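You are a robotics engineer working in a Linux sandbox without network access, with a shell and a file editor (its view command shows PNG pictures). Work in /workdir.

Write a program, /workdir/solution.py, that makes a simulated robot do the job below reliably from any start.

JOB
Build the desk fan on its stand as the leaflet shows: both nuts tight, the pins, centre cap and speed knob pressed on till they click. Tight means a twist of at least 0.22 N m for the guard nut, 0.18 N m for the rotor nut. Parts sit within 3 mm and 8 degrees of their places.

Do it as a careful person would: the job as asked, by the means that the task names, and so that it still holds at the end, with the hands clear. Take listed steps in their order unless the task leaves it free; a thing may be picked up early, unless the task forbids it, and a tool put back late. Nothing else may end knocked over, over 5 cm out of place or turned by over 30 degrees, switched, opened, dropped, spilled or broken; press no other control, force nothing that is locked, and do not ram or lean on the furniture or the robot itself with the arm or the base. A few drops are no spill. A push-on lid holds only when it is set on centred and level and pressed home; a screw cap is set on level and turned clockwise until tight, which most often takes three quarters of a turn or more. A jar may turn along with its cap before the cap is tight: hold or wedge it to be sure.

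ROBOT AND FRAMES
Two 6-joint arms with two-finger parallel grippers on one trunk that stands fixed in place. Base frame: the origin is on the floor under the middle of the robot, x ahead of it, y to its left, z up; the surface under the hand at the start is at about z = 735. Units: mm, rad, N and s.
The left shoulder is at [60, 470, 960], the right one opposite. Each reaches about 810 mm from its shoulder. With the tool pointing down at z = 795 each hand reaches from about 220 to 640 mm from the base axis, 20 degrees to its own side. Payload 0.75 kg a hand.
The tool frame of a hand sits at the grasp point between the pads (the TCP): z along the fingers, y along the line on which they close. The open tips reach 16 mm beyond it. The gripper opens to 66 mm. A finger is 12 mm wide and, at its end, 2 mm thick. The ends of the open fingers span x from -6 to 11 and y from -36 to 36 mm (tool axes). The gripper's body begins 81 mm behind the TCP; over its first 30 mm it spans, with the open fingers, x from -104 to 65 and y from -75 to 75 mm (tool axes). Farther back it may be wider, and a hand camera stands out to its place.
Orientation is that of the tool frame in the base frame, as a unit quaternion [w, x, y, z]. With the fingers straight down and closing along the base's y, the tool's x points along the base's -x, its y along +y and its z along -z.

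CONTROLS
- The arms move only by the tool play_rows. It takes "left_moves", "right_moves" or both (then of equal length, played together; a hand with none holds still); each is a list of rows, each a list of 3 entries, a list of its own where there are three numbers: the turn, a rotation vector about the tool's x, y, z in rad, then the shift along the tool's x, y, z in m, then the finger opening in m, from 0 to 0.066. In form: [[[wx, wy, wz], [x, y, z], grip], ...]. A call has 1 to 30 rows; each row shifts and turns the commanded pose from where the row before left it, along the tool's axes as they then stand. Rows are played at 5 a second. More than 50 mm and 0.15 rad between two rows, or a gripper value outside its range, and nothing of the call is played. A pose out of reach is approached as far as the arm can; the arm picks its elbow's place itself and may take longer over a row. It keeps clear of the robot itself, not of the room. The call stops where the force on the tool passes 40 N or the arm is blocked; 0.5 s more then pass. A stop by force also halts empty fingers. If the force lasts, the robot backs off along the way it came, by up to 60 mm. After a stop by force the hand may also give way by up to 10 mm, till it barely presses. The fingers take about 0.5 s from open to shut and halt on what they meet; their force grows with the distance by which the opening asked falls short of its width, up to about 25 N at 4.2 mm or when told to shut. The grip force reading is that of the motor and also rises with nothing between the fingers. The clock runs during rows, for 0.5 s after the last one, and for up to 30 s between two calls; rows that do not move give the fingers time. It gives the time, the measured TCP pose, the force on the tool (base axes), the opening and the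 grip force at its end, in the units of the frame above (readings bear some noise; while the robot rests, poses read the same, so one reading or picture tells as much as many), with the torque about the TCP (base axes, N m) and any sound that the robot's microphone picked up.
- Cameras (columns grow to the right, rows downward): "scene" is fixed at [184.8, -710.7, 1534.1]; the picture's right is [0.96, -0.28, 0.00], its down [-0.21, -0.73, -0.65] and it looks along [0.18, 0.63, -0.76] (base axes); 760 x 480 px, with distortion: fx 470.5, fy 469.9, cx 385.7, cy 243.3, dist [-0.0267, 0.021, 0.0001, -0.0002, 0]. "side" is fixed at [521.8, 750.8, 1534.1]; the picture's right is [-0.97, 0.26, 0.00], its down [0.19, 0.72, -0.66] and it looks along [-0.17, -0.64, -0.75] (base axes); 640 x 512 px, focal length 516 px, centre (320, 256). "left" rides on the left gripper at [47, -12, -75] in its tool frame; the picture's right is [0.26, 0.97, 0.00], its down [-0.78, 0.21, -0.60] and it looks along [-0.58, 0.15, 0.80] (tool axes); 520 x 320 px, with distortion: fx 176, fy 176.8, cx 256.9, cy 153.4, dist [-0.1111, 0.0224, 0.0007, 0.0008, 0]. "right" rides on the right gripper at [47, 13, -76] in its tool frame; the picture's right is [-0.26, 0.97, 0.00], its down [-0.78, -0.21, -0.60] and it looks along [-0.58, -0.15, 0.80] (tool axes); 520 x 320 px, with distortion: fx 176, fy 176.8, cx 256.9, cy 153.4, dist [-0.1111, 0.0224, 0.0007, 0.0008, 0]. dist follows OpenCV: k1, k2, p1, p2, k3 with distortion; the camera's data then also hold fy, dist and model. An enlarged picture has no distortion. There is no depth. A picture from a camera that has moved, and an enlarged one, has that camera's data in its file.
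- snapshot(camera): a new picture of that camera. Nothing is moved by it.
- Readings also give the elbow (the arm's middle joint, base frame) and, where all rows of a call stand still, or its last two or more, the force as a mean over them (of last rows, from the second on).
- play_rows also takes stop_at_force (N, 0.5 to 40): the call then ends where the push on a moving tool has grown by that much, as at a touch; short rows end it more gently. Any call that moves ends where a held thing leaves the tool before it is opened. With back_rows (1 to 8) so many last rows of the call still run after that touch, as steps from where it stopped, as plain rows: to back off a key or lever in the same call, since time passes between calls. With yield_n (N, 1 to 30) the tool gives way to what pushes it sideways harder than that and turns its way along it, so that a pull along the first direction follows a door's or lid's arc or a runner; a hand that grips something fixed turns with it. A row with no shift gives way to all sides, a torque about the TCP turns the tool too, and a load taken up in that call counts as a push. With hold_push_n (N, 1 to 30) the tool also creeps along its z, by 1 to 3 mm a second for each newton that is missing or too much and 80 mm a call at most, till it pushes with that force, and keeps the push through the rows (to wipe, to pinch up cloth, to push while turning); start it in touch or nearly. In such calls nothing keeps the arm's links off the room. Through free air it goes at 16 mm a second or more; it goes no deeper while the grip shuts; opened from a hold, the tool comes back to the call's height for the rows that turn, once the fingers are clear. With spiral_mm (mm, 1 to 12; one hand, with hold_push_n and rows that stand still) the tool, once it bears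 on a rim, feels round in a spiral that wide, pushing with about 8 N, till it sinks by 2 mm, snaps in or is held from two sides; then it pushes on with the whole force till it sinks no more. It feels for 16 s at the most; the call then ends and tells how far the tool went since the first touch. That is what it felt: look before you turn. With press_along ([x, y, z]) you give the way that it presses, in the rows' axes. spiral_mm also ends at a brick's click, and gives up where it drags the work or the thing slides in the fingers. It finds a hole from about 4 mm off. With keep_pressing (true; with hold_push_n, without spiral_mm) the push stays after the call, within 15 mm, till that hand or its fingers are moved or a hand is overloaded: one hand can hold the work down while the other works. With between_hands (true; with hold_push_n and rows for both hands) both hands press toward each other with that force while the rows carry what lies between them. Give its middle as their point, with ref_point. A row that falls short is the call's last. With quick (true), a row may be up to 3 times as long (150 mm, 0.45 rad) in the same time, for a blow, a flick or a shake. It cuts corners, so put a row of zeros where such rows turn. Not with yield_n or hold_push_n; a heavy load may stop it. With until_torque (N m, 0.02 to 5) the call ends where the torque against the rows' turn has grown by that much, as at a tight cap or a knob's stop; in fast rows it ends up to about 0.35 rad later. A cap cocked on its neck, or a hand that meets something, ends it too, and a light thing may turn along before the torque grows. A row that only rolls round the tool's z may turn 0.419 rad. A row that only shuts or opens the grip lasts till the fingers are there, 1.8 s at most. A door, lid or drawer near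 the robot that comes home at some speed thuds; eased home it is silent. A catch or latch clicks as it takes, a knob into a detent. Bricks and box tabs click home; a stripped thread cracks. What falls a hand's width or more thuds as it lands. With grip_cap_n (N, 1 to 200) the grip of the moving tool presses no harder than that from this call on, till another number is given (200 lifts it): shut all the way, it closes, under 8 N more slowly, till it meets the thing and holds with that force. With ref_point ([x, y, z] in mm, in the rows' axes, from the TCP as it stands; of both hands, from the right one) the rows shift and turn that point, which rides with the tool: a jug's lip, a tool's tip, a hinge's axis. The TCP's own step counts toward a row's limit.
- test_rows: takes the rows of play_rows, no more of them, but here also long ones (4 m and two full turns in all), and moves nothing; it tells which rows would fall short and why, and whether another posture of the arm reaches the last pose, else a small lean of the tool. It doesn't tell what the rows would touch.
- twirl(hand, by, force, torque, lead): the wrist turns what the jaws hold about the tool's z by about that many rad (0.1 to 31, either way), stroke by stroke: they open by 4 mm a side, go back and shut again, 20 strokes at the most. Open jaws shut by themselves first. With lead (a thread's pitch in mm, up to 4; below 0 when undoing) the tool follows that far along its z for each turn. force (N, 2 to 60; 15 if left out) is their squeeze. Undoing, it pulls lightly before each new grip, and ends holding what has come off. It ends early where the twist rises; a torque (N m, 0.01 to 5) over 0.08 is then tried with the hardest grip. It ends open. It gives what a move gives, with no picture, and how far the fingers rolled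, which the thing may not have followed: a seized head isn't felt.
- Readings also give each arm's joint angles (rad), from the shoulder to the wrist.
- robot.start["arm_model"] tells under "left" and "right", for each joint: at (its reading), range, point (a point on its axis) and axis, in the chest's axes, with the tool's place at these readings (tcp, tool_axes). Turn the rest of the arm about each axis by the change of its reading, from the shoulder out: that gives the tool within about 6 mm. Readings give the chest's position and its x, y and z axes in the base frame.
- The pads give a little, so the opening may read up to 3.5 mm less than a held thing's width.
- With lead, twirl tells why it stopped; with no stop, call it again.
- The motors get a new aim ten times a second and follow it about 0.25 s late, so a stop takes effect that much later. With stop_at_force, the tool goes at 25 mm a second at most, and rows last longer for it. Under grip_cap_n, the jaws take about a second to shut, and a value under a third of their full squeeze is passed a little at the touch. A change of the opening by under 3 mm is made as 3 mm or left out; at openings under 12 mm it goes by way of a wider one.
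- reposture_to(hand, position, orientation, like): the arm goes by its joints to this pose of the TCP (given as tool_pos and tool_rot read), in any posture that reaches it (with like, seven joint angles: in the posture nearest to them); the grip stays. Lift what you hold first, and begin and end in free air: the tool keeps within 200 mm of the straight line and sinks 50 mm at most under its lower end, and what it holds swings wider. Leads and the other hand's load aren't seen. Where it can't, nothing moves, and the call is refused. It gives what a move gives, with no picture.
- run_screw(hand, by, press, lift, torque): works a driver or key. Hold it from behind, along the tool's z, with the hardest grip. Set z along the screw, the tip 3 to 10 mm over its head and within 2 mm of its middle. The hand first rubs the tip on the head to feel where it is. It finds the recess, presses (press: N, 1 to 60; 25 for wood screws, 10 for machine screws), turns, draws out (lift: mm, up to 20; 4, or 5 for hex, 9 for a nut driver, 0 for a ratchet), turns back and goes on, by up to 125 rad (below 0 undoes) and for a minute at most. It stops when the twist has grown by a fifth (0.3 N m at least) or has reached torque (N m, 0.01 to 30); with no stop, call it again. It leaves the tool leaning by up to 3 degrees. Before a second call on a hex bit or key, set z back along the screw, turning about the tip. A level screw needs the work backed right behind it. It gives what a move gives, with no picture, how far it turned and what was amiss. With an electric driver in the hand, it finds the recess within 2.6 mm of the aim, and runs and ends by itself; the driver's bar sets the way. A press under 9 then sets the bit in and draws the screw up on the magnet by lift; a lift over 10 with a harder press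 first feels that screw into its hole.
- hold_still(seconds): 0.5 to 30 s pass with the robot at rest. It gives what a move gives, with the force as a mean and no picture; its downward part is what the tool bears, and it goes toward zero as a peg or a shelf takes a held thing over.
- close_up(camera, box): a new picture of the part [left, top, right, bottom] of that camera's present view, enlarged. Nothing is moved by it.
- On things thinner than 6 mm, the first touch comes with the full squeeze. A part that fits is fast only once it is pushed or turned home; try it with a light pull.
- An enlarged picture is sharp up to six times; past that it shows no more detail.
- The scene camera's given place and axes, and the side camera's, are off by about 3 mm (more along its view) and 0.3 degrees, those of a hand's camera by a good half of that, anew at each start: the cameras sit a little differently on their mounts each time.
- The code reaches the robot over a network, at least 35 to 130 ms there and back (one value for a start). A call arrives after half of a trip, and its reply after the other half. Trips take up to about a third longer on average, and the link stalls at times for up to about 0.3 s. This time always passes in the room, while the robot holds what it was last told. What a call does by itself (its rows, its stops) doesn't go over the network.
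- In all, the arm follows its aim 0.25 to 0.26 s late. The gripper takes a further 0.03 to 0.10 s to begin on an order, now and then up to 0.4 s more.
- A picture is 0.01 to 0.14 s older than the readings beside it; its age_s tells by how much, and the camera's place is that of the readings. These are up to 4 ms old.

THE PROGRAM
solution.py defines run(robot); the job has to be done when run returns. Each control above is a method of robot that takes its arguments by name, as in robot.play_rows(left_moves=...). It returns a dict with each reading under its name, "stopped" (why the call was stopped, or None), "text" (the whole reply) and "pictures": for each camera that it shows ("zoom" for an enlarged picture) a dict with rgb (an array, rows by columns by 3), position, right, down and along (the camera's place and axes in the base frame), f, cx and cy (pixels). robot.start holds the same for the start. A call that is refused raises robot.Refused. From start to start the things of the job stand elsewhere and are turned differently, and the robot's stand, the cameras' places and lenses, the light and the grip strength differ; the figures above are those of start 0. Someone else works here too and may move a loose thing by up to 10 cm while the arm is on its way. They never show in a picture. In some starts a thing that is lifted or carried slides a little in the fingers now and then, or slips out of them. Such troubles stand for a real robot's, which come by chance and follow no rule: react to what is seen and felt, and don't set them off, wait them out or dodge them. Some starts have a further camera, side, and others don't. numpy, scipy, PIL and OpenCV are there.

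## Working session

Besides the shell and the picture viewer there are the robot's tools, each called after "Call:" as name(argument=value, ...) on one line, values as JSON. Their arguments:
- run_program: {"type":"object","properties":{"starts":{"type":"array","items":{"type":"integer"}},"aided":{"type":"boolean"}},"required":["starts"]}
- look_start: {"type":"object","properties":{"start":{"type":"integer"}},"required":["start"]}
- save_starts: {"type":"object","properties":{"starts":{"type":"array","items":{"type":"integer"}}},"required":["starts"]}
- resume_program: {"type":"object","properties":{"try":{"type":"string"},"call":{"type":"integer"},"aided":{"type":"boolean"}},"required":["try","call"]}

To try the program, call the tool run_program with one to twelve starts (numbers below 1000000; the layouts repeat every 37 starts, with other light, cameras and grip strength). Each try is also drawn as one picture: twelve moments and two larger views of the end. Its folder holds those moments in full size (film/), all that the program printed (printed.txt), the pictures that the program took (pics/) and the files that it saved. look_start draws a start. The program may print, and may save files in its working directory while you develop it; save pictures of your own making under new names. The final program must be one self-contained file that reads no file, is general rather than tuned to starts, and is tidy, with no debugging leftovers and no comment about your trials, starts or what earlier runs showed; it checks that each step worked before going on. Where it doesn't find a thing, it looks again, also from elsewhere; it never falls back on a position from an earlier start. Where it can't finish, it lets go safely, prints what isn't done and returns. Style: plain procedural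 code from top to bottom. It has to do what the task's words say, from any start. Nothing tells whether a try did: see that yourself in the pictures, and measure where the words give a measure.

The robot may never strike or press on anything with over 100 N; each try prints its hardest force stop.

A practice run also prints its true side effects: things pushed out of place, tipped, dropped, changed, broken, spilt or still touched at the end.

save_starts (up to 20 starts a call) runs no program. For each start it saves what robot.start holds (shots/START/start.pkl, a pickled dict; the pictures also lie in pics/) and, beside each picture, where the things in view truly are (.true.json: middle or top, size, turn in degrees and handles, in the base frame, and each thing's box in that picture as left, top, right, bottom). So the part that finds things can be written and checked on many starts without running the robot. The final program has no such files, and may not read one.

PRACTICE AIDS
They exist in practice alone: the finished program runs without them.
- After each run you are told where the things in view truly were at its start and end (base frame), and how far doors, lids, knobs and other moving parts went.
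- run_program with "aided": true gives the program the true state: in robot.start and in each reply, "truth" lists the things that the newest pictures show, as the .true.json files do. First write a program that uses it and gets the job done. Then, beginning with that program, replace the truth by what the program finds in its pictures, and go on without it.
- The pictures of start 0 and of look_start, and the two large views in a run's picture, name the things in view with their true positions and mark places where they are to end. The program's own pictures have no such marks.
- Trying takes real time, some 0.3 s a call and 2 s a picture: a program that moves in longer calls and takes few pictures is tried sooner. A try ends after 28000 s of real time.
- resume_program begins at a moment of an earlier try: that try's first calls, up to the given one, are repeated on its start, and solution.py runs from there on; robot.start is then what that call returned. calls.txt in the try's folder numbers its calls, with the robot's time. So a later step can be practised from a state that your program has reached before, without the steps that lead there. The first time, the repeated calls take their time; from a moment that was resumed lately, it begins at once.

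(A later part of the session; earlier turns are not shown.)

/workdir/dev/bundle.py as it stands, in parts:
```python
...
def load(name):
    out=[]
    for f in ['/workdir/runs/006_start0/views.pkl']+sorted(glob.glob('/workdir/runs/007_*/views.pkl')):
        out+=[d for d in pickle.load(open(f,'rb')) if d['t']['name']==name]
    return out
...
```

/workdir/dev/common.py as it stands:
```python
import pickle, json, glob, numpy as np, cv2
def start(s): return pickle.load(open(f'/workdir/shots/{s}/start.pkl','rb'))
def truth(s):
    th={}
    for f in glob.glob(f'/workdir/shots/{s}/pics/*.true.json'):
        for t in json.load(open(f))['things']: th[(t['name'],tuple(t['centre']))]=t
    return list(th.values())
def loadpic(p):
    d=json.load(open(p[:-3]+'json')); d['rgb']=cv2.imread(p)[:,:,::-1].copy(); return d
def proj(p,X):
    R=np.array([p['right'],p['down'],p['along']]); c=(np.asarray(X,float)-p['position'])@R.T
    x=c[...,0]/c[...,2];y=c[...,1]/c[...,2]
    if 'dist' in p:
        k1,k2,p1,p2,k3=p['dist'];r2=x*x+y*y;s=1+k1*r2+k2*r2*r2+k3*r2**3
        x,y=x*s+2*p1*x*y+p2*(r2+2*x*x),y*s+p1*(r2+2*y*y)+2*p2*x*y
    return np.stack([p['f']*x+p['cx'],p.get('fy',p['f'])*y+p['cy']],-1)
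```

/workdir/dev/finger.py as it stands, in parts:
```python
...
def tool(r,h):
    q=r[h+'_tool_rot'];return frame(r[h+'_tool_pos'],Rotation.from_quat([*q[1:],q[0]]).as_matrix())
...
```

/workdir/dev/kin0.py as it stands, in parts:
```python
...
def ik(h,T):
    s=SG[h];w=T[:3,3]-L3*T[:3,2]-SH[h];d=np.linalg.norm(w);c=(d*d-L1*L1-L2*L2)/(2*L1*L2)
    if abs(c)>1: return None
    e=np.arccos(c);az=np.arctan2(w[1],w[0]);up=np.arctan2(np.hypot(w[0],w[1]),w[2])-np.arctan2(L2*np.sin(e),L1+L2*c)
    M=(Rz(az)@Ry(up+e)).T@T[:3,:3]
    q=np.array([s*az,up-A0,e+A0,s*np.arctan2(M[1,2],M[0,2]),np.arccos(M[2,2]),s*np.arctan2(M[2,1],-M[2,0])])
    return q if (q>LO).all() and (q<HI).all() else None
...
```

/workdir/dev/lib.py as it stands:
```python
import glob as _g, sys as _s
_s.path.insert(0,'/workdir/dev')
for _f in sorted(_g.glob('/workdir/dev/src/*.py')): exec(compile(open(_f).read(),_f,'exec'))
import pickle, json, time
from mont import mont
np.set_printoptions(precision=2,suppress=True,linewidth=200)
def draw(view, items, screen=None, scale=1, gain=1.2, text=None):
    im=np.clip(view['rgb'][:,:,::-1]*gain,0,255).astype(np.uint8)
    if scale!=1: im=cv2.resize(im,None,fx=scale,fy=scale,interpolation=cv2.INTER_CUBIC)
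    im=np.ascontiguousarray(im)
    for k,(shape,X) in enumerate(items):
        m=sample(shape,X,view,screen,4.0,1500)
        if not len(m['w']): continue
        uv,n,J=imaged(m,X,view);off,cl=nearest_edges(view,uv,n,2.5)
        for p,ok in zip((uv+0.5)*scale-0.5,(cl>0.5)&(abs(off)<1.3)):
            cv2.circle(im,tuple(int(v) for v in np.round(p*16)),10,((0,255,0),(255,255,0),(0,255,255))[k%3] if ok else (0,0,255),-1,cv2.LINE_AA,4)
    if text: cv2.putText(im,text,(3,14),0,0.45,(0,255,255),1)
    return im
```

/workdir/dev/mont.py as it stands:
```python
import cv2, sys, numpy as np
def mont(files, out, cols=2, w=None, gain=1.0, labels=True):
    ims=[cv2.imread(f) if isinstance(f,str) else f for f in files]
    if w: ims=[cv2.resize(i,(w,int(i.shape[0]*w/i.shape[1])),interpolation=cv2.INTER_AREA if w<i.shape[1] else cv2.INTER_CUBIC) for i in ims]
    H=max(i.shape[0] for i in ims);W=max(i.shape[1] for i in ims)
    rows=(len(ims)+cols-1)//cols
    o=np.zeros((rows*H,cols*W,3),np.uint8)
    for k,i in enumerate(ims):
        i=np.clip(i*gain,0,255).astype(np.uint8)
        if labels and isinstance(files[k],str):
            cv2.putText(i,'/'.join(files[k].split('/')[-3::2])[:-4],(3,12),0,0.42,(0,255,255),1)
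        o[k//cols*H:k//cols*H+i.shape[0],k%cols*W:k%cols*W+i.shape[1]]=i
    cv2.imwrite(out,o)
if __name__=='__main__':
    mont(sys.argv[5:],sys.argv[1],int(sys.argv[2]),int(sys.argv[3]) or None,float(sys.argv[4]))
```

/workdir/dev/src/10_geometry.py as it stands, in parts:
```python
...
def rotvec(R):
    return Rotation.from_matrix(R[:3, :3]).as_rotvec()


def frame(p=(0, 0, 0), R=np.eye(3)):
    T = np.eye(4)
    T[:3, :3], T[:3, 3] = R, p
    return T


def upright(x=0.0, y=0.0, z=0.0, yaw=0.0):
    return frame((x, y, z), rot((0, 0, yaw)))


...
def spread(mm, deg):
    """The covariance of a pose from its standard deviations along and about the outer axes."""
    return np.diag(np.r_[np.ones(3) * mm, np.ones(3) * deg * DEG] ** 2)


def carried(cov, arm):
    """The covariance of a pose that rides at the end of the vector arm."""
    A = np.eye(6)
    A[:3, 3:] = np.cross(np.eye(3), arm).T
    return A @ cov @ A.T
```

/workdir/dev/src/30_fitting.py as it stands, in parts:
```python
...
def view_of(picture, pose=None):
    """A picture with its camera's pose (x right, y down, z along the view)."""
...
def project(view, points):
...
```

View /workdir/start0/pics/000_scene.png

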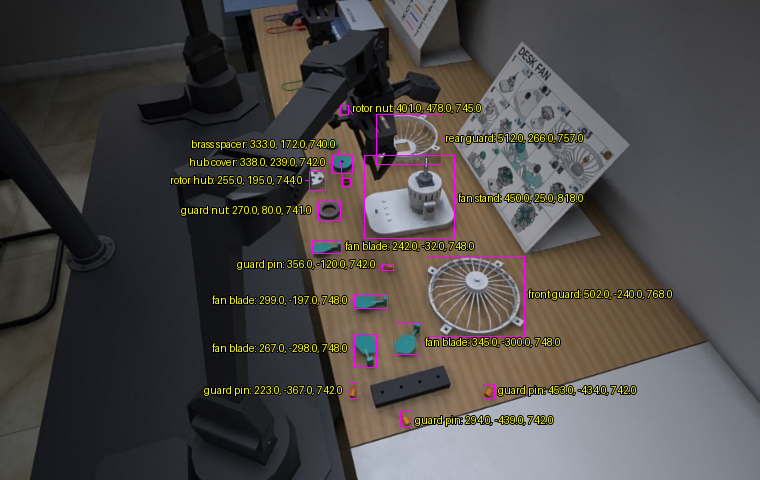

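View /workdir/view/leaflet.png

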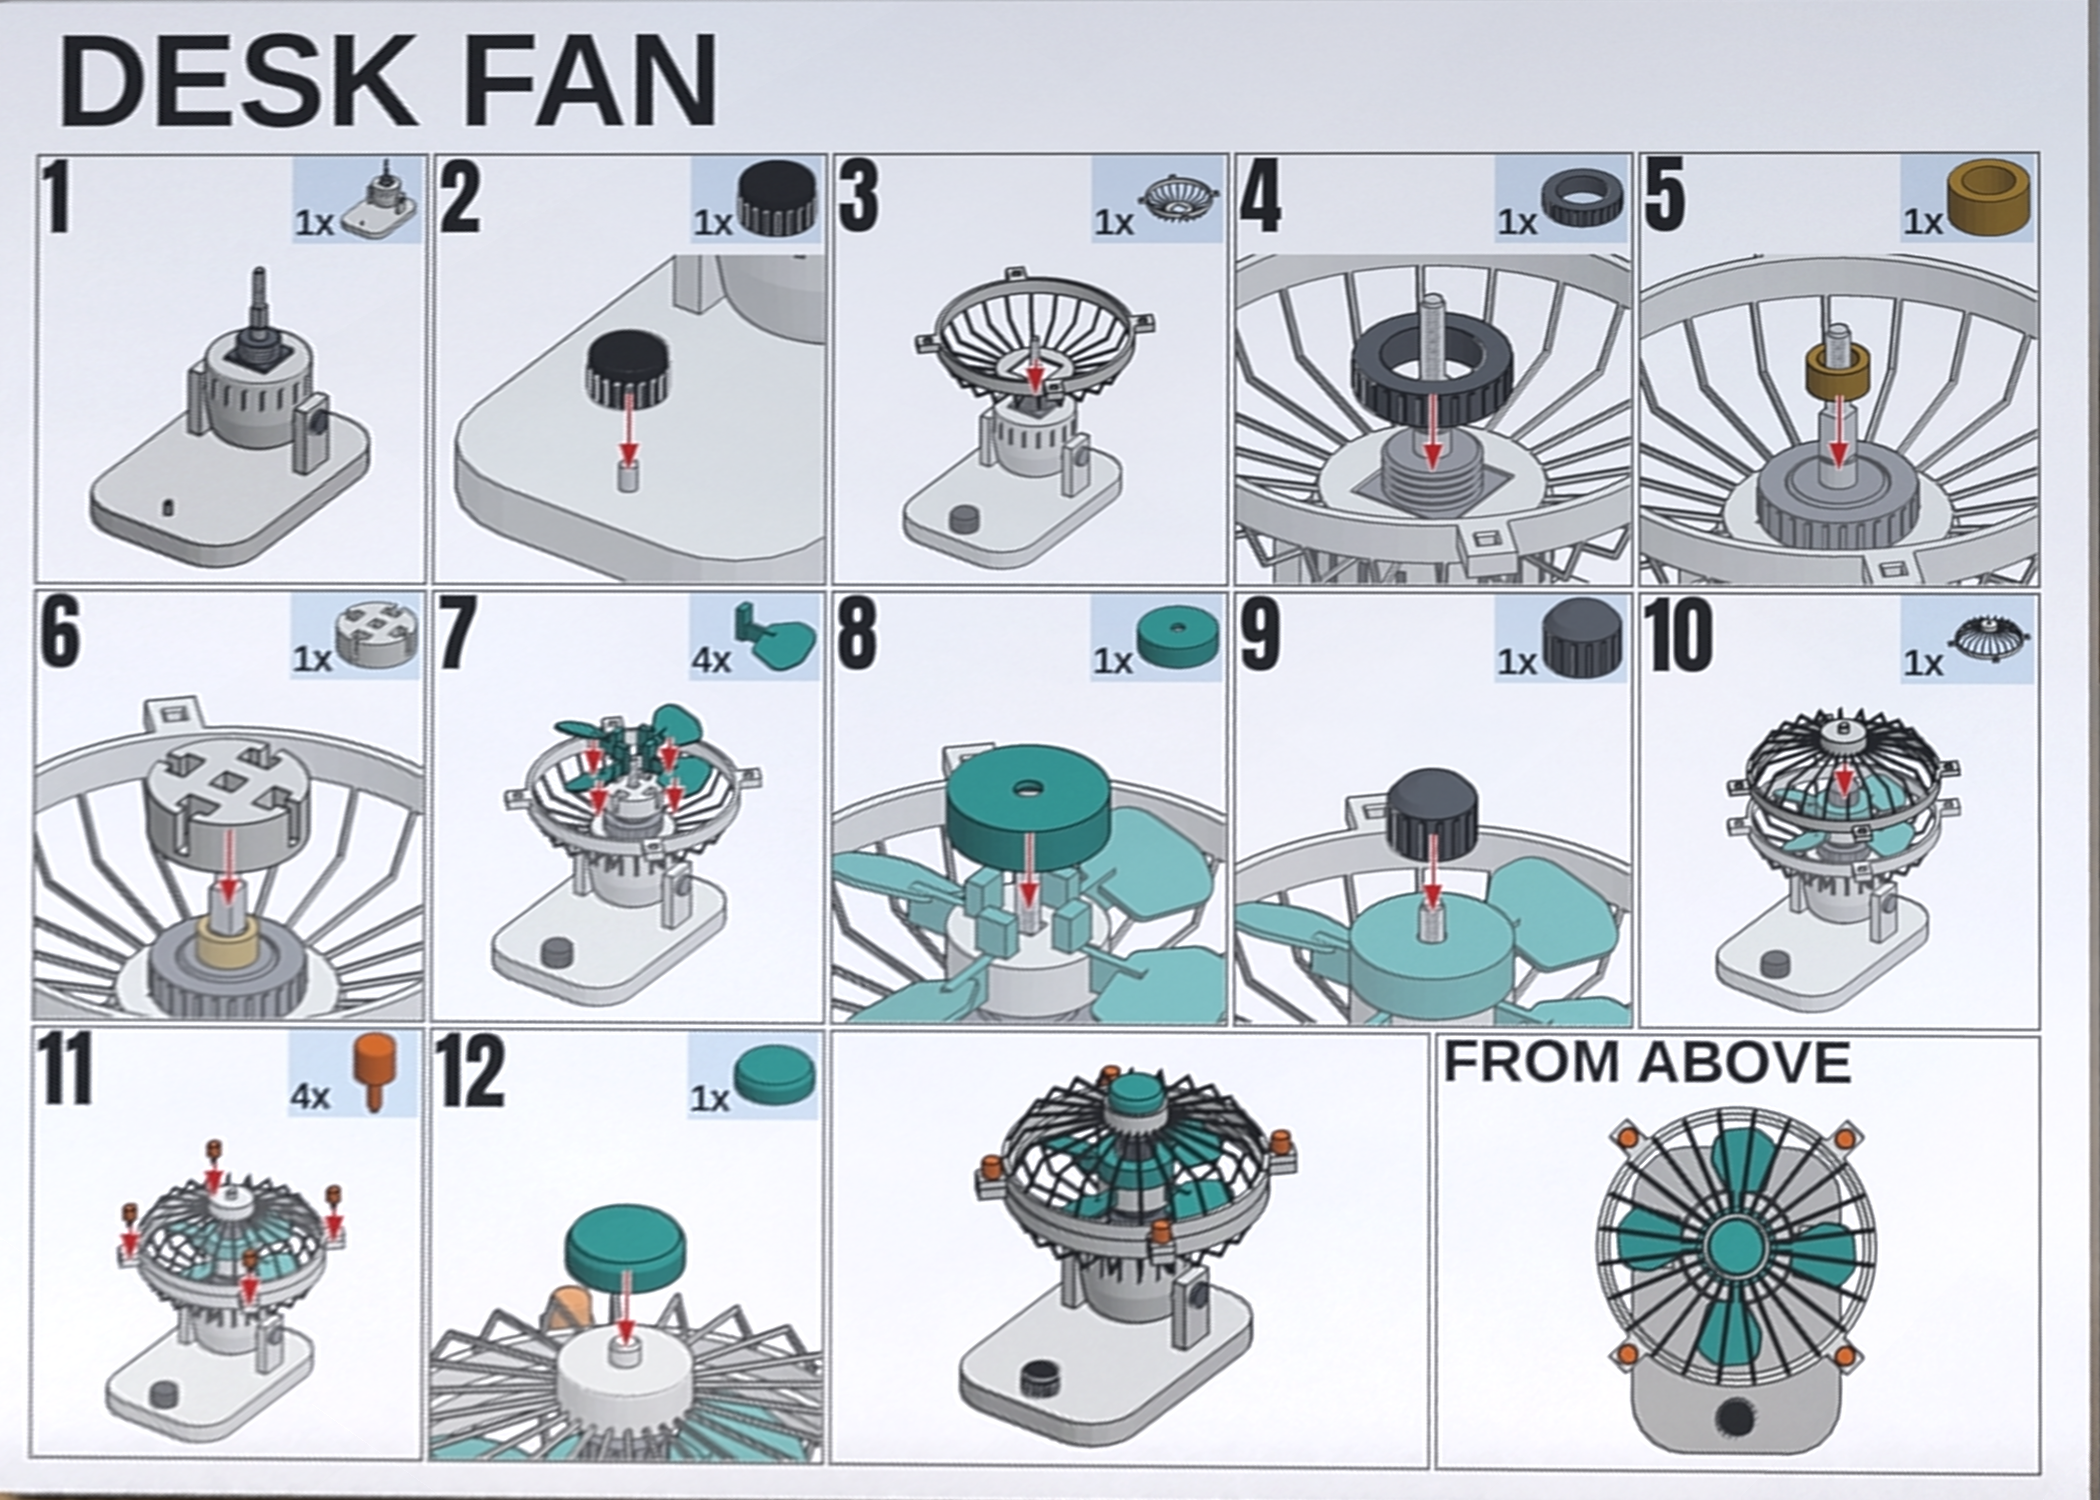

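```bash
cd /workdir/dev; export OMP_NUM_THREADS=1 OPENBLAS_NUM_THREADS=1; cat > err.py <<'E'
from lib import *
import kin0
def tpose(t):
    y=t['yaw']*DEG;X=upright(*t['centre'][:2],735,y)
    if t['name']=='fan stand': X=X@upright(0,35)
    return X
ims=[]
for run in ('007_start13','007_start4','007_start5','006_start0'):
    D=pickle.load(open(f'/workdir/runs/{run}/views.pkl','rb'))
    D=[d for d in D if d['cam'] in('left','right') and d['t']['name']=='fan stand']
    print(run,len(D))
    groups={}
    for d in D: groups.setdefault((d['cam'],tuple(np.round(d['q'],3))),[]).append(d)
    for (h,q),g in groups.items():
        X=tpose(g[0]['t']);V=[view_of(d['pic']) for d in g];T=g[0]['T']
        cov=carried(spread(6,3),X[:3,3]-T[:3,3])
        f=fit(SHAPES['stand'],X,cov,V[-1:]);f=fit(SHAPES['stand'],f['pose'],spread(2,1),V)
        Tt=X@inv(f['pose'])@T
        e=gap(T,Tt)
        print(h,np.round(q,2),'m %.2f'%f['match'],'dp',e[:3].round(1),'dw',(e[3:]/DEG).round(2),'dq deg',((kin0.ik(h,Tt)-kin0.ik(h,T))/DEG).round(2) if kin0.ik(h,Tt) is not None and kin0.ik(h,T) is not None else None)
        ims.append(draw(V[-1],[(SHAPES['stand'],f['pose'])]))
mont(ims[:12],'/workdir/view/a.png',3)
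E
python err.py
```

```text
007_start13 12
left [ 1.04  0.36  1.5  -0.28  1.28 -1.57] m 0.83 dp [-7.7 -2.9 -0.1] dw [-3.94  1.49  3.77] dq deg [-0.34 -1.48  1.83  3.17 -2.32  3.17]
left [ 1.03  0.48  1.32 -0.2   1.54 -0.78] m 0.80 dp [-6.8 -3.5 -0.3] dw [-3.6   0.96  3.72] dq deg [-0.44 -1.56  2.    3.2  -2.52  3.09]
left [ 0.96  0.37  1.49 -0.01  1.3   0.  ] m 0.84 dp [-5.  -4.   2.8] dw [-3.32  1.22  4.25] dq deg [-0.49 -1.41  1.66  3.06 -2.28  2.84]
left [0.89 0.48 1.31 0.18 1.54 0.78] m 0.84 dp [-4.  -3.7  3. ] dw [-2.44  0.95  4.09] dq deg [-0.55 -1.49  2.02  2.88 -2.37  2.54]
left [0.83 0.39 1.49 0.35 1.28 1.51] m 0.70 dp [-2.1 -3.1  5.1] dw [-2.14  1.55  4.44] dq deg [-0.59 -1.26  1.6   2.9  -1.86  2.47]
left [0.86 0.22 1.77 0.33 0.84 2.34] m 0.77 dp [-1.7 -0.4  5.7] dw [-3.15  2.06  4.52] dq deg [-0.65 -1.48  1.85  3.53 -2.02  1.99]
007_start4 2
left [0.76 0.7  0.96 0.26 1.13 2.47] m 0.83 dp [-1.1 -0.4 -2.1] dw [-0.26  0.78  2.73] dq deg [ 0.22 -0.37  1.08 -0.29 -1.06  2.98]
007_start5 6
left [ 0.73  1.03  0.28 -0.01  1.83  0.  ] m 0.90 dp [-0.2  4.5  0.2] dw [-0.1   1.39 -0.21] dq deg [-0.67  0.59 -1.2   1.03  1.59 -0.61]
left [0.63 1.05 0.28 0.35 1.78 1.72] m 0.85 dp [-1.6  4.   1.1] dw [-0.23  1.4  -0.42] dq deg [-0.56  0.33 -0.66  1.18  1.49 -0.2 ]
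left [0.65 0.66 1.06 0.26 1.09 2.46] m 0.88 dp [-0.4  1.8  0.1] dw [-0.46  1.47  0.04] dq deg [-0.57  0.35 -0.62  1.35  1.32 -0.42]
006_start0 2
left [ 0.86  0.8   0.6  -0.    1.4  -0.  ] m 0.81 dp [-0.9 -4.8  1.4] dw [ 0.88 -3.09 -2.29] dq deg [ 1.09 -0.72  1.44 -2.37 -2.1  -1.65]
left [0.76 0.59 1.08 0.22 1.2  2.47] m 0.74 dp [ 0.4 -4.3  0.5] dw [ 0.77 -3.21 -2.45] dq deg [ 1.08 -0.25  0.34 -2.35 -1.62 -1.52]
```

```bash
cd /workdir/dev; export OMP_NUM_THREADS=1 OPENBLAS_NUM_THREADS=1; cat > src/40_kinematics.py <<'E'
# ---------------------------------------------------------------- the arms' geometry

HANDS = ("left", "right")
SIDE = {"left": 1, "right": -1}
SHOULDER = {hand: np.array([60.0, 470.0 * SIDE[hand], 960.0]) for hand in HANDS}
UPPER_ARM, ELBOW_SET, FOREARM, WRIST_TO_TCP = 305.94, np.arctan2(60, 300), 300.0, 200.0
LOWEST = np.array([-3.05, -1.81, 0.25, -3.05, 0.2, -3.05])
HIGHEST = np.array([3.05, 1.22, 3.05, 3.05, 2.15, 3.05])


def about_z(a):
    return np.array([[np.cos(a), -np.sin(a), 0], [np.sin(a), np.cos(a), 0], [0, 0, 1]])


def about_y(a):
    return np.array([[np.cos(a), 0, np.sin(a)], [0, 1, 0], [-np.sin(a), 0, np.cos(a)]])


def linkage(hand, q):
    """The tool's pose, and a point on each joint's axis with the axis' direction."""
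    s = -SIDE[hand]
    base = about_z(s * q[0])
    fore = base @ about_y(q[1] + q[2])
    rolled = fore @ about_z(s * q[3])
    R = rolled @ about_y(q[4]) @ about_z(s * q[5])
    elbow = SHOULDER[hand] + UPPER_ARM * (base @ about_y(q[1] + ELBOW_SET))[:, 2]
    wrist = elbow + FOREARM * fore[:, 2]
    points = np.array([SHOULDER[hand], SHOULDER[hand], elbow, wrist, wrist, wrist])
    axes = np.array([s * base[:, 2], base[:, 1], base[:, 1], s * fore[:, 2], rolled[:, 1], s * R[:, 2]])
    return frame(wrist + WRIST_TO_TCP * R[:, 2], R), points, axes


def tool_at(hand, q):
    return linkage(hand, q)[0]


def jacobian(hand, q, point=None):
    """How each joint nudges a pose at point (the TCP if left out) that rides with the tool."""
    T, points, axes = linkage(hand, q)
    return np.r_[np.cross(axes, (T[:3, 3] if point is None else point) - points).T, axes.T]


def joints_for(hand, T):
    """The joint angles that put the tool at T, or None."""
    s = -SIDE[hand]
    w = T[:3, 3] - WRIST_TO_TCP * T[:3, 2] - SHOULDER[hand]
    cos = (w @ w - UPPER_ARM ** 2 - FOREARM ** 2) / (2 * UPPER_ARM * FOREARM)
    if abs(cos) > 1:
        return None
    bend, turn = np.arccos(cos), np.arctan2(w[1], w[0])
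    lean = np.arctan2(np.hypot(w[0], w[1]), w[2]) - np.arctan2(FOREARM * np.sin(bend), UPPER_ARM + FOREARM * cos)
    M = (about_z(turn) @ about_y(lean + bend)).T @ T[:3, :3]
    q = np.array([s * turn, lean - ELBOW_SET, bend + ELBOW_SET, s * np.arctan2(M[1, 2], M[0, 2]),
                  np.arccos(np.clip(M[2, 2], -1, 1)), s * np.arctan2(M[2, 1], -M[2, 0])])
    return q if ((q > LOWEST) & (q < HIGHEST)).all() else None


def pointing(p, yaw=0.0, tilt=0.0):
    """A tool pose with the fingers down; at yaw 0 they close along y, and tilt swings them toward +x."""
    return frame(p, about_z(yaw) @ about_y(PI - tilt))


def read_pose(reply, hand):
    w, x, y, z = reply[hand + "_tool_rot"]
    return frame(reply[hand + "_tool_pos"], Rotation.from_quat([x, y, z, w]).as_matrix())


def read_joints(reply, hand):
    return np.delete(np.array(reply[hand + "_joint angles"], float), 2)


def row_between(A, B, opening):
    step = inv(A) @ B
    return [rotvec(step).tolist(), (step[:3, 3] / 1000).tolist(), float(np.clip(opening, 0, 66)) / 1000]


E
cat > build.py <<'E'
import sys,glob
parts=sorted(glob.glob('/workdir/dev/src/*.py'))
upto=sys.argv[2] if len(sys.argv)>2 else '99'
txt=''.join(open(f).read() for f in parts if f.split('/')[-1][:2]<=upto)
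if len(sys.argv)>1 and sys.argv[1]!='-': txt+='\n'+open(sys.argv[1]).read()
open('/workdir/solution.py','w').write(txt.rstrip()+'\n')
compile(txt,'s','exec');print(len(txt.splitlines()),'lines')
E
mkdir -p exp; cat > exp/e1.py <<'E'
import pickle
def run(robot):
    r=robot.start;t=r['truth'][0];X=upright(*t['centre'][:2],735,t['yaw']*DEG)@upright(0,35)
    c=X[:3,3]+[0,0,115]
    h='left' if c[1]>0 else 'right'
    C=read_pose(r,h);Q=joints_for(h,C);log=[]
    def play(qs,tag,pic=False):
        nonlocal C,Q
        rows=[]
        for q in qs:
            T=tool_at(h,q);rows.append(row_between(C,T,66));C=T;Q=q
        r=robot.play_rows(**{h+'_moves':rows})
        e=dict(tag=tag,c=Q.copy(),q=read_joints(r,h),T=read_pose(r,h),F=np.r_[r[h+'_force'],r[h+'_torque']],t=r['time'],st=r['stopped'])
        if pic: e['pic']=robot.close_up(camera=h,box=box)['pictures']['zoom']
        log.append(e);return r
    az=np.arctan2(*(c-SHOULDER[h])[1::-1])
    for tilt in (0,10,20,30):
        T=pointing(c+[0,0,90],az,tilt*DEG)
        q0=joints_for(h,T)
        if q0 is not None and q0[2]>0.8: break
    print(h,tilt,q0)
    r=play([Q+(q0-Q)*i/14 for i in range(1,15)],'go');print(r['text'])
    v=view_of(robot.snapshot(camera=h)['pictures'][h]);u=project(v,c);box=[int(u[0]-90),max(0,int(u[1]-65)),int(u[0]+90),max(0,int(u[1]-65))+111]
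    k=0
    for d,n in ((1,10),(-1,20),(1,20),(-1,10)):
        for i in range(n):
            k+=d;play([q0+k*0.002*np.array([1,1,1,2,2,2])],'stair',k%2==0)
    rng=np.random.default_rng(0)
    for i in range(24):
        q1=q0+rng.normal(size=6)*0.01
        A=np.array([1,1,1,2,2,2])*0.012
        amp=([1,-.8,.6,-.4,.2,0],[1.5,-1.3,1.1,-.9,.7,-.5,.3,0],[1,1,-.8,-.8,.6,.6,-.4,-.4,0])[i%3]
        play([q1+a*A for a in amp],'dither%d'%(i%3),True)
    pickle.dump((h,X,log),open('log.pkl','wb'))
E
python build.py exp/e1.py; python - <<'E'
from lib import *
from common import start,truth
for s in range(20):
    st=start(s);t=[t for t in truth(s) if t['name']=='fan stand'][0];X=upright(*t['centre'][:2],735,t['yaw']*DEG)@upright(0,35)
    print(s,[gap(tool_at(h,read_joints(st,h)),read_pose(st,h))[:3].round(1).tolist() for h in HANDS],X[:2,3].round(),t['yaw'],[round(norm((X[:3,3]-SHOULDER[h])[:2])) for h in HANDS])
print(start(0).keys()); print(start(0)['arm_model']['left'])
E
```

```text
583 lines
0 [[-0.3, 0.8, 0.6], [-0.3, -0.4, -0.0]] [485.  23.] -94.0 [617, 651]
1 [[-0.4, 0.4, -0.2], [-0.3, -0.1, 1.2]] [598.   3.] -94.0 [713, 716]
2 [[-0.3, 0.6, 0.6], [0.2, -0.1, 0.2]] [659. 100.] -88.0 [704, 827]
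3 [[-0.1, 0.4, 0.3], [0.2, -0.5, 0.1]] [586.   9.] -102.0 [700, 711]
4 [[-0.2, 0.3, -0.3], [-0.4, -0.4, 0.3]] [465.  25.] 95.0 [602, 640]
5 [[-0.5, -0.1, -0.4], [0.2, -0.0, 0.4]] [498.  80.] -89.0 [587, 703]
6 [[-0.0, 0.4, 0.9], [-0.3, -0.2, 0.0]] [511. -17.] -176.0 [664, 640]
7 [[-0.2, 0.8, 0.2], [-0.4, -0.3, 0.1]] [ 608. -153.] -77.0 [830, 633]
8 [[-0.3, 0.5, 0.2], [-0.0, -0.5, 0.2]] [566. 122.] 82.0 [614, 779]
9 [[-0.2, 0.3, 0.4], [-0.3, -0.3, 0.3]] [543.  57.] -13.0 [635, 715]
10 [[-0.1, 0.3, 0.6], [0.0, -0.9, 0.5]] [494. -34.] 2.0 [665, 615]
11 [[-0.3, 0.1, 0.8], [-0.2, -0.3, 0.6]] [528.  40.] -98.0 [635, 692]
12 [[-0.3, 0.6, -0.2], [0.2, -0.2, 1.1]] [493.   6.] 73.0 [634, 643]
13 [[-0.7, 0.4, 0.3], [0.2, -0.1, 1.1]] [323.  98.] 87.0 [456, 626]
14 [[-0.2, 0.4, 0.8], [0.1, -0.4, 0.6]] [ 442. -106.] -169.0 [691, 527]
15 [[-0.8, 0.3, 0.5], [-0.6, 0.2, 0.6]] [620.  86.] -89.0 [679, 789]
16 [[-0.1, 0.5, 0.4], [0.1, -0.5, 0.7]] [480.  35.] -92.0 [605, 657]
17 [[-0.3, 0.1, -0.0], [-0.3, -0.2, 0.6]] [436.  88.] 12.0 [536, 673]
18 [[-0.1, 0.5, 0.3], [-0.5, -0.5, 0.5]] [589.  65.] -5.0 [666, 752]
19 [[-0.8, 0.3, 0.0], [0.2, -0.9, 0.8]] [559.  83.] 91.0 [631, 745]
dict_keys(['stopped', 'text', 'time', 'left_tool_pos', 'left_tool_rot', 'left_force', 'left_torque', 'left_grip_width', 'left_gripper_force', 'left_joint angles', 'left_elbow', 'right_tool_pos', 'right_tool_rot', 'right_force', 'right_torque', 'right_grip_width', 'right_gripper_force', 'right_joint angles', 'right_elbow', 'chest position', 'chest axes', 'pictures', 'arm_model'])
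{'at': [0.87197, 0.09512, 0.0, 1.38143, 0.00052, 1.68093, 0.86952], 'range': [[-3.05433, 3.05433], [-1.81514, 1.22173], [0.0, 0.0], [0.03491, 3.10669], [-3.05433, 3.05433], [-1.8326, 2.19911], [-3.05433, 3.05433]], 'point': [[60.0, 470.0, -48.0], [60.0, 470.0, 0.0], [60.0, 470.0, 0.0], [116.5, 402.8, 293.0], [244.6, 250.4, 311.8], [308.6, 174.1, 321.2], [307.5, 175.4, 216.5]], 'axis': [[0.0, 0.0, -1.0], [0.7656, 0.6433, 0.0], [0.0, 0.0, 0.0], [0.7656, 0.6433, 0.0], [-0.6405, 0.7622, -0.0941], [0.7656, 0.6433, -0.0006], [0.0107, -0.0118, 0.9999]], 'slides': [False, False, False, False, False, False, False], 'tcp': [306.5, 176.5, 121.5], 'tool_axes': [[-0.9999, 0.0017, 0.0099], [0.0018, 0.9999, 0.0118], [-0.0099, 0.0118, -0.9999]]}
```

Call:
run_program(starts=[13,17,14,0], aided=true)

```text
start 13: the program crashed; ended at 57 s after 95 calls; force stops 0; side effects: none; picture: runs/008_start13/film.png
truly, at the start (base frame, mm): fan stand middle [358.0, 96.0, 818.0], turned 87.0 degrees; rear guard middle [538.0, 321.0, 757.0], turned -102.0 degrees; brass spacer middle [498.0, -29.0, 740.0], turned -123.0 degrees; rotor hub middle [345.0, 282.0, 744.0], turned -91.0 degrees; fan blade middle [342.0, -193.0, 748.0], turned 2.0 degrees; fan blade middle [626.0, 114.0, 748.0], turned -40.0 degrees; fan blade middle [623.0, 26.0, 748.0], turned -11.0 degrees; fan blade middle [535.0, 103.0, 748.0], turned 125.0 degrees; hub cover middle [499.0, 492.0, 742.0], turned 29.0 degrees; front guard middle [528.0, -160.0, 768.0], turned -93.0 degrees; guard nut middle [362.0, 497.0, 741.0], turned -154.0 degrees; rotor nut middle [282.0, 585.0, 745.0], turned 39.0 degrees; guard pin middle [338.0, -75.0, 742.0], turned -160.0 degrees; guard pin middle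 [281.0, -96.0, 742.0], turned 105.0 degrees; guard pin middle [400.0, -19.0, 742.0], turned 93.0 degrees; guard pin middle [558.0, -335.0, 742.0], turned 126.0 degrees
truly, at the end (base frame, mm): fan stand middle [358.0, 96.0, 818.0], turned 87.0 degrees; rear guard middle [538.0, 321.0, 757.0], turned -102.0 degrees; brass spacer middle [498.0, -29.0, 740.0], turned -123.0 degrees; rotor hub middle [345.0, 282.0, 744.0], turned -91.0 degrees; fan blade middle [342.0, -193.0, 748.0], turned 2.0 degrees; fan blade middle [626.0, 114.0, 748.0], turned -40.0 degrees; fan blade middle [623.0, 26.0, 748.0], turned -11.0 degrees; fan blade middle [535.0, 103.0, 748.0], turned 125.0 degrees; hub cover middle [499.0, 492.0, 742.0], turned 29.0 degrees; front guard middle [528.0, -160.0, 768.0], turned -93.0 degrees; guard nut middle [362.0, 497.0, 741.0], turned -154.0 degrees; rotor nut middle [282.0, 585.0, 745.0], turned 39.0 degrees; guard pin middle [338.0, -75.0, 742.0], turned -160.0 degrees; guard pin middle [281.0, -96.0, 742.0], turned 105.0 degrees; guard pin middle [400.0, -19.0, 742.0], turned 93.0 degrees; guard pin middle [558.0, -335.0, 742.0], turned 126.0 degrees
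left 0 [ 9.55522148e-01  3.75431076e-01  1.45529394e+00 -4.52987458e-33
  1.31086763e+00  7.23607598e-18]
time: 3.4
left_tool_pos: [344.1, 120.3, 956.1]
left_tool_rot: [0.008, 0.404, 0.915, 0.003]
left_force: [-2.4, 13.1, 7.3]
left_torque: [-1.27, 0.23, 0.4]
left_grip_width: 66.0
left_gripper_force: 0.1
left_joint angles: [0.894, 0.339, 0.0, 1.459, -0.012, 1.333, 0.063]
left_elbow: [158.1, 347.9, 1223.0]
left hand out of reach, approached as far as the arm can: row 14 (row 14: the arm would meet the other arm; short by 14.0 mm and 0.035 rad)
right_tool_pos: [358.4, 1.9, 966.8]
right_tool_rot: [-0.006, 0.003, 1.0, -0.012]
right_force: [-1.8, -6.3, -5.5]
right_torque: [0.51, -0.18, 0.06]
right_grip_width: 66.0
right_gripper_force: 0.1
right_joint angles: [1.007, 0.894, 0.0, 0.459, -0.002, 1.817, 1.014]
right_elbow: [205.0, -241.1, 1102.0]
left joints allow a turn about the tool's z of: [2.967, -2.967]
chest position: [0.0, -0.2, 960.0]
chest axes: [[1.0, 0.0, 0.0], [0.0, 1.0, 0.0], [0.0, 0.0, 1.0]]
Traceback (most recent call last):
  File "solution.py", line 582, in run
    play([q1+a*A for a in amp],'dither%d'%(i%3),True)
    ~~~~^^^^^^^^^^^^^^^^^^^^^^^^^^^^^^^^^^^^^^^^^^^^^
  File "solution.py", line 561, in play
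    r=robot.play_rows(**{h+'_moves':rows})
Refused: row 2 steps farther than a row can; nothing moved

start 17: the program crashed; ended at 55 s after 95 calls; force stops 0; side effects: none; picture: runs/008_start17/film.png
truly, at the start (base frame, mm): fan stand middle [443.0, 54.0, 818.0], turned 12.0 degrees; rear guard middle [550.0, 307.0, 757.0], turned -160.0 degrees; brass spacer middle [578.0, 1.0, 740.0], turned -30.0 degrees; rotor hub middle [290.0, 406.0, 744.0], turned -130.0 degrees; fan blade middle [299.0, 125.0, 748.0], turned 15.0 degrees; fan blade middle [271.0, -80.0, 748.0], turned 171.0 degrees; fan blade middle [280.0, 12.0, 748.0], turned 154.0 degrees; fan blade middle [278.0, -256.0, 748.0], turned 142.0 degrees; hub cover middle [384.0, 364.0, 742.0], turned -76.0 degrees; front guard middle [529.0, -203.0, 768.0], turned -149.0 degrees; guard nut middle [381.0, 230.0, 741.0], turned -102.0 degrees; rotor nut middle [432.0, 545.0, 745.0], turned 143.0 degrees; guard pin middle [532.0, -358.0, 742.0], turned -42.0 degrees; guard pin middle [293.0, -169.0, 742.0], turned -131.0 degrees; guard pin middle [226.0, -331.0, 742.0], turned 124.0 degrees; guard pin middle [230.0, -393.0, 742.0], turned 116.0 degrees
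truly, at the end (base frame, mm): fan stand middle [443.0, 54.0, 818.0], turned 12.0 degrees; rear guard middle [550.0, 307.0, 757.0], turned -160.0 degrees; brass spacer middle [578.0, 1.0, 740.0], turned -30.0 degrees; rotor hub middle [290.0, 406.0, 744.0], turned -130.0 degrees; fan blade middle [299.0, 125.0, 748.0], turned 15.0 degrees; fan blade middle [271.0, -80.0, 748.0], turned 171.0 degrees; fan blade middle [280.0, 12.0, 748.0], turned 154.0 degrees; fan blade middle [278.0, -256.0, 748.0], turned 142.0 degrees; hub cover middle [384.0, 364.0, 742.0], turned -76.0 degrees; front guard middle [529.0, -203.0, 768.0], turned -149.0 degrees; guard nut middle [381.0, 230.0, 741.0], turned -102.0 degrees; rotor nut middle [432.0, 545.0, 745.0], turned 143.0 degrees; guard pin middle [532.0, -358.0, 742.0], turned -42.0 degrees; guard pin middle [293.0, -169.0, 742.0], turned -131.0 degrees; guard pin middle [226.0, -331.0, 742.0], turned 124.0 degrees; guard pin middle [230.0, -393.0, 742.0], turned 116.0 degrees
left 0 [ 7.93374020e-01  6.83639827e-01  9.36128647e-01 -2.42653168e-33
  1.52182418e+00 -5.86912925e-18]
time: 3.5
left_tool_pos: [434.5, 89.6, 937.3]
left_tool_rot: [-0.003, 0.387, 0.922, 0.004]
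left_force: [-9.8, 9.6, -0.7]
left_torque: [0.12, 0.11, 0.03]
left_grip_width: 66.0
left_gripper_force: 0.0
left_joint angles: [0.796, 0.686, 0.0, 0.944, -0.005, 1.522, 0.0]
left_elbow: [224.8, 301.0, 1155.0]
right_tool_pos: [351.2, -24.1, 969.8]
right_tool_rot: [-0.005, -0.003, 1.0, -0.006]
right_force: [4.1, 7.1, 2.3]
right_torque: [-0.13, 0.03, -0.01]
right_grip_width: 66.0
right_gripper_force: 0.1
right_joint angles: [0.991, 0.688, 0.0, 0.833, 0.002, 1.639, 0.986]
right_elbow: [189.2, -271.8, 1154.1]
left joints allow a turn about the tool's z of: [2.967, -2.967]
chest position: [0.1, 0.1, 959.9]
chest axes: [[1.0, 0.0, 0.0], [0.0, 1.0, 0.0], [0.0, 0.0, 1.0]]
Traceback (most recent call last):
  File "solution.py", line 582, in run
    play([q1+a*A for a in amp],'dither%d'%(i%3),True)
    ~~~~^^^^^^^^^^^^^^^^^^^^^^^^^^^^^^^^^^^^^^^^^^^^^
  File "solution.py", line 561, in play
    r=robot.play_rows(**{h+'_moves':rows})
Refused: row 2 steps farther than a row can; nothing moved

start 14: the program crashed; ended at 58 s after 95 calls; force stops 0; side effects: none; picture: runs/008_start14/film.png
truly, at the start (base frame, mm): fan stand middle [435.0, -72.0, 818.0], turned -169.0 degrees; rear guard middle [526.0, 201.0, 757.0], turned -90.0 degrees; brass spacer middle [346.0, 127.0, 740.0], turned -104.0 degrees; rotor hub middle [294.0, -119.0, 744.0], turned 173.0 degrees; fan blade middle [303.0, -264.0, 748.0], turned -90.0 degrees; fan blade middle [579.0, -115.0, 748.0], turned -3.0 degrees; fan blade middle [249.0, -371.0, 748.0], turned 118.0 degrees; fan blade middle [578.0, -432.0, 748.0], turned -33.0 degrees; hub cover middle [448.0, 376.0, 742.0], turned 18.0 degrees; front guard middle [485.0, -290.0, 768.0], turned -90.0 degrees; guard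 nut middle [297.0, 56.0, 741.0], turned -83.0 degrees; rotor nut middle [304.0, 116.0, 745.0], turned -3.0 degrees; guard pin middle [430.0, -465.0, 742.0], turned 138.0 degrees; guard pin middle [234.0, -230.0, 742.0], turned 158.0 degrees; guard pin middle [230.0, -143.0, 742.0], turned -105.0 degrees; guard pin middle [329.0, -380.0, 742.0], turned 49.0 degrees
truly, at the end (base frame, mm): fan stand middle [435.0, -72.0, 818.0], turned -169.0 degrees; rear guard middle [526.0, 201.0, 757.0], turned -90.0 degrees; brass spacer middle [346.0, 127.0, 740.0], turned -104.0 degrees; rotor hub middle [294.0, -119.0, 744.0], turned 173.0 degrees; fan blade middle [303.0, -264.0, 748.0], turned -90.0 degrees; fan blade middle [579.0, -115.0, 748.0], turned -3.0 degrees; fan blade middle [249.0, -371.0, 748.0], turned 118.0 degrees; fan blade middle [578.0, -432.0, 748.0], turned -33.0 degrees; hub cover middle [448.0, 376.0, 742.0], turned 18.0 degrees; front guard middle [485.0, -290.0, 768.0], turned -90.0 degrees; guard nut middle [297.0, 56.0, 741.0], turned -83.0 degrees; rotor nut middle [304.0, 116.0, 745.0], turned -3.0 degrees; guard pin middle [430.0, -465.0, 742.0], turned 138.0 degrees; guard pin middle [234.0, -230.0, 742.0], turned 158.0 degrees; guard pin middle [230.0, -143.0, 742.0], turned -105.0 degrees; guard pin middle [329.0, -380.0, 742.0], turned 49.0 degrees
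right 0 [ 7.61204912e-01  6.44124104e-01  1.00628007e+00 -7.64686288e-33
  1.49118848e+00 -3.94214372e-18]
time: 3.4
left_tool_pos: [320.2, 150.5, 1032.5]
left_tool_rot: [-0.004, 0.001, 1.0, 0.007]
left_force: [-0.7, 1.3, -0.2]
left_torque: [-0.1, -0.01, 0.0]
left_grip_width: 66.0
left_gripper_force: 0.1
left_joint angles: [0.888, 0.192, 0.0, 1.415, -0.002, 1.55, 0.887]
left_elbow: [133.0, 380.1, 1243.0]
right_tool_pos: [441.7, -107.1, 940.8]
right_tool_rot: [-0.002, -0.368, 0.93, -0.004]
right_force: [-9.6, -9.8, -2.5]
right_torque: [0.16, -0.22, -0.03]
right_grip_width: 66.0
right_gripper_force: 0.0
right_joint angles: [0.763, 0.651, 0.0, 0.995, -0.005, 1.504, 0.009]
right_elbow: [225.9, -312.0, 1163.0]
right joints allow a turn about the tool's z of: [2.967, -2.967]
chest position: [0.1, 0.0, 960.1]
chest axes: [[1.0, 0.0, 0.0], [0.0, 1.0, 0.0], [0.0, 0.0, 1.0]]
Traceback (most recent call last):
  File "solution.py", line 582, in run
    play([q1+a*A for a in amp],'dither%d'%(i%3),True)
    ~~~~^^^^^^^^^^^^^^^^^^^^^^^^^^^^^^^^^^^^^^^^^^^^^
  File "solution.py", line 561, in play
    r=robot.play_rows(**{h+'_moves':rows})
Refused: row 2 steps farther than a row can; nothing moved

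start 0: the program crashed; ended at 54 s after 95 calls; force stops 0; side effects: none; picture: runs/008_start0/film.png
truly, at the start (base frame, mm): fan stand middle [450.0, 25.0, 818.0], turned -94.0 degrees; rear guard middle [512.0, 266.0, 757.0], turned -5.0 degrees; brass spacer middle [333.0, 172.0, 740.0], turned -119.0 degrees; rotor hub middle [255.0, 195.0, 744.0], turned -121.0 degrees; fan blade middle [299.0, -197.0, 748.0], turned 170.0 degrees; fan blade middle [242.0, -32.0, 748.0], turned 174.0 degrees; fan blade middle [267.0, -298.0, 748.0], turned 94.0 degrees; fan blade middle [345.0, -300.0, 748.0], turned -135.0 degrees; hub cover middle [338.0, 239.0, 742.0], turned 80.0 degrees; front guard middle [502.0, -240.0, 768.0], turned 81.0 degrees; guard nut middle [270.0, 80.0, 741.0], turned -67.0 degrees; rotor nut middle [401.0, 478.0, 745.0], turned -86.0 degrees; guard pin middle [356.0, -120.0, 742.0], turned -12.0 degrees; guard pin middle [294.0, -439.0, 742.0], turned -80.0 degrees; guard pin middle [223.0, -367.0, 742.0], turned -114.0 degrees; guard pin middle [453.0, -434.0, 742.0], turned -142.0 degrees
truly, at the end (base frame, mm): fan stand middle [450.0, 25.0, 818.0], turned -94.0 degrees; rear guard middle [512.0, 266.0, 757.0], turned -5.0 degrees; brass spacer middle [333.0, 172.0, 740.0], turned -119.0 degrees; rotor hub middle [255.0, 195.0, 744.0], turned -121.0 degrees; fan blade middle [299.0, -197.0, 748.0], turned 170.0 degrees; fan blade middle [242.0, -32.0, 748.0], turned 174.0 degrees; fan blade middle [267.0, -298.0, 748.0], turned 94.0 degrees; fan blade middle [345.0, -300.0, 748.0], turned -135.0 degrees; hub cover middle [338.0, 239.0, 742.0], turned 80.0 degrees; front guard middle [502.0, -240.0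, 768.0], turned 81.0 degrees; guard nut middle [270.0, 80.0, 741.0], turned -67.0 degrees; rotor nut middle [401.0, 478.0, 745.0], turned -86.0 degrees; guard pin middle [356.0, -120.0, 742.0], turned -12.0 degrees; guard pin middle [294.0, -439.0, 742.0], turned -80.0 degrees; guard pin middle [223.0, -367.0, 742.0], turned -114.0 degrees; guard pin middle [453.0, -434.0, 742.0], turned -142.0 degrees
left 20 [ 8.11215289e-01  7.52398847e-01  8.51979657e-01 -6.66252708e-18
  1.18814830e+00 -8.79927755e-18]
time: 3.4
left_tool_pos: [481.6, 23.3, 940.0]
left_tool_rot: [0.153, 0.386, 0.907, -0.067]
left_force: [-10.4, 9.2, -0.9]
left_torque: [0.13, 0.23, 0.01]
left_grip_width: 66.1
left_gripper_force: 0.1
left_joint angles: [0.813, 0.754, 0.0, 0.848, 0.0, 1.206, 0.009]
left_elbow: [231.0, 289.0, 1138.0]
right_tool_pos: [336.0, -106.7, 1022.5]
right_tool_rot: [-0.004, -0.003, 1.0, -0.005]
right_force: [-2.5, -3.5, -2.8]
right_torque: [0.22, -0.1, 0.01]
right_grip_width: 66.1
right_gripper_force: 0.1
right_joint angles: [0.92, 0.351, 0.0, 1.216, 0.002, 1.588, 0.915]
right_elbow: [156.1, -343.2, 1220.9]
left joints allow a turn about the tool's z of: [2.967, -2.967]
chest position: [-0.1, -0.2, 959.9]
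chest axes: [[1.0, 0.0, 0.0], [0.0, 1.0, 0.0], [0.0, 0.0, 1.0]]
Traceback (most recent call last):
  File "solution.py", line 582, in run
    play([q1+a*A for a in amp],'dither%d'%(i%3),True)
    ~~~~^^^^^^^^^^^^^^^^^^^^^^^^^^^^^^^^^^^^^^^^^^^^^
  File "solution.py", line 561, in play
    r=robot.play_rows(**{h+'_moves':rows})
Refused: row 2 steps farther than a row can; nothing moved
```

```bash
cd /workdir/dev; python - <<'E'
s=open('exp/e1.py').read()
s=s.replace("A=np.array([1,1,1,2,2,2])*0.012","A=np.array([1,1,-1,1.3,1.3,-1.3])*0.011")
s=s.replace("    az=np.arctan2(*(c-SHOULDER[h])[1::-1])\n","""    az=np.arctan2(*(c-SHOULDER[h])[1::-1])
    o='left' if h=='right' else 'right';A=read_pose(r,o);a=joints_for(o,A);b=joints_for(o,pointing([250,500*SIDE[o],1000]));P=[A]+[tool_at(o,a+(b-a)*i/14) for i in range(1,15)]
    robot.play_rows(**{o+'_moves':[row_between(P[i],P[i+1],66) for i in range(14)]})
""")
s=s.replace(";print(r['text'])","")
s=s.replace("    rng=np","    pickle.dump((h,X,log),open('log.pkl','wb'))\n    rng=np")
open('exp/e1.py','w').write(s)
E
python build.py exp/e1.py
```

```text
586 lines
```

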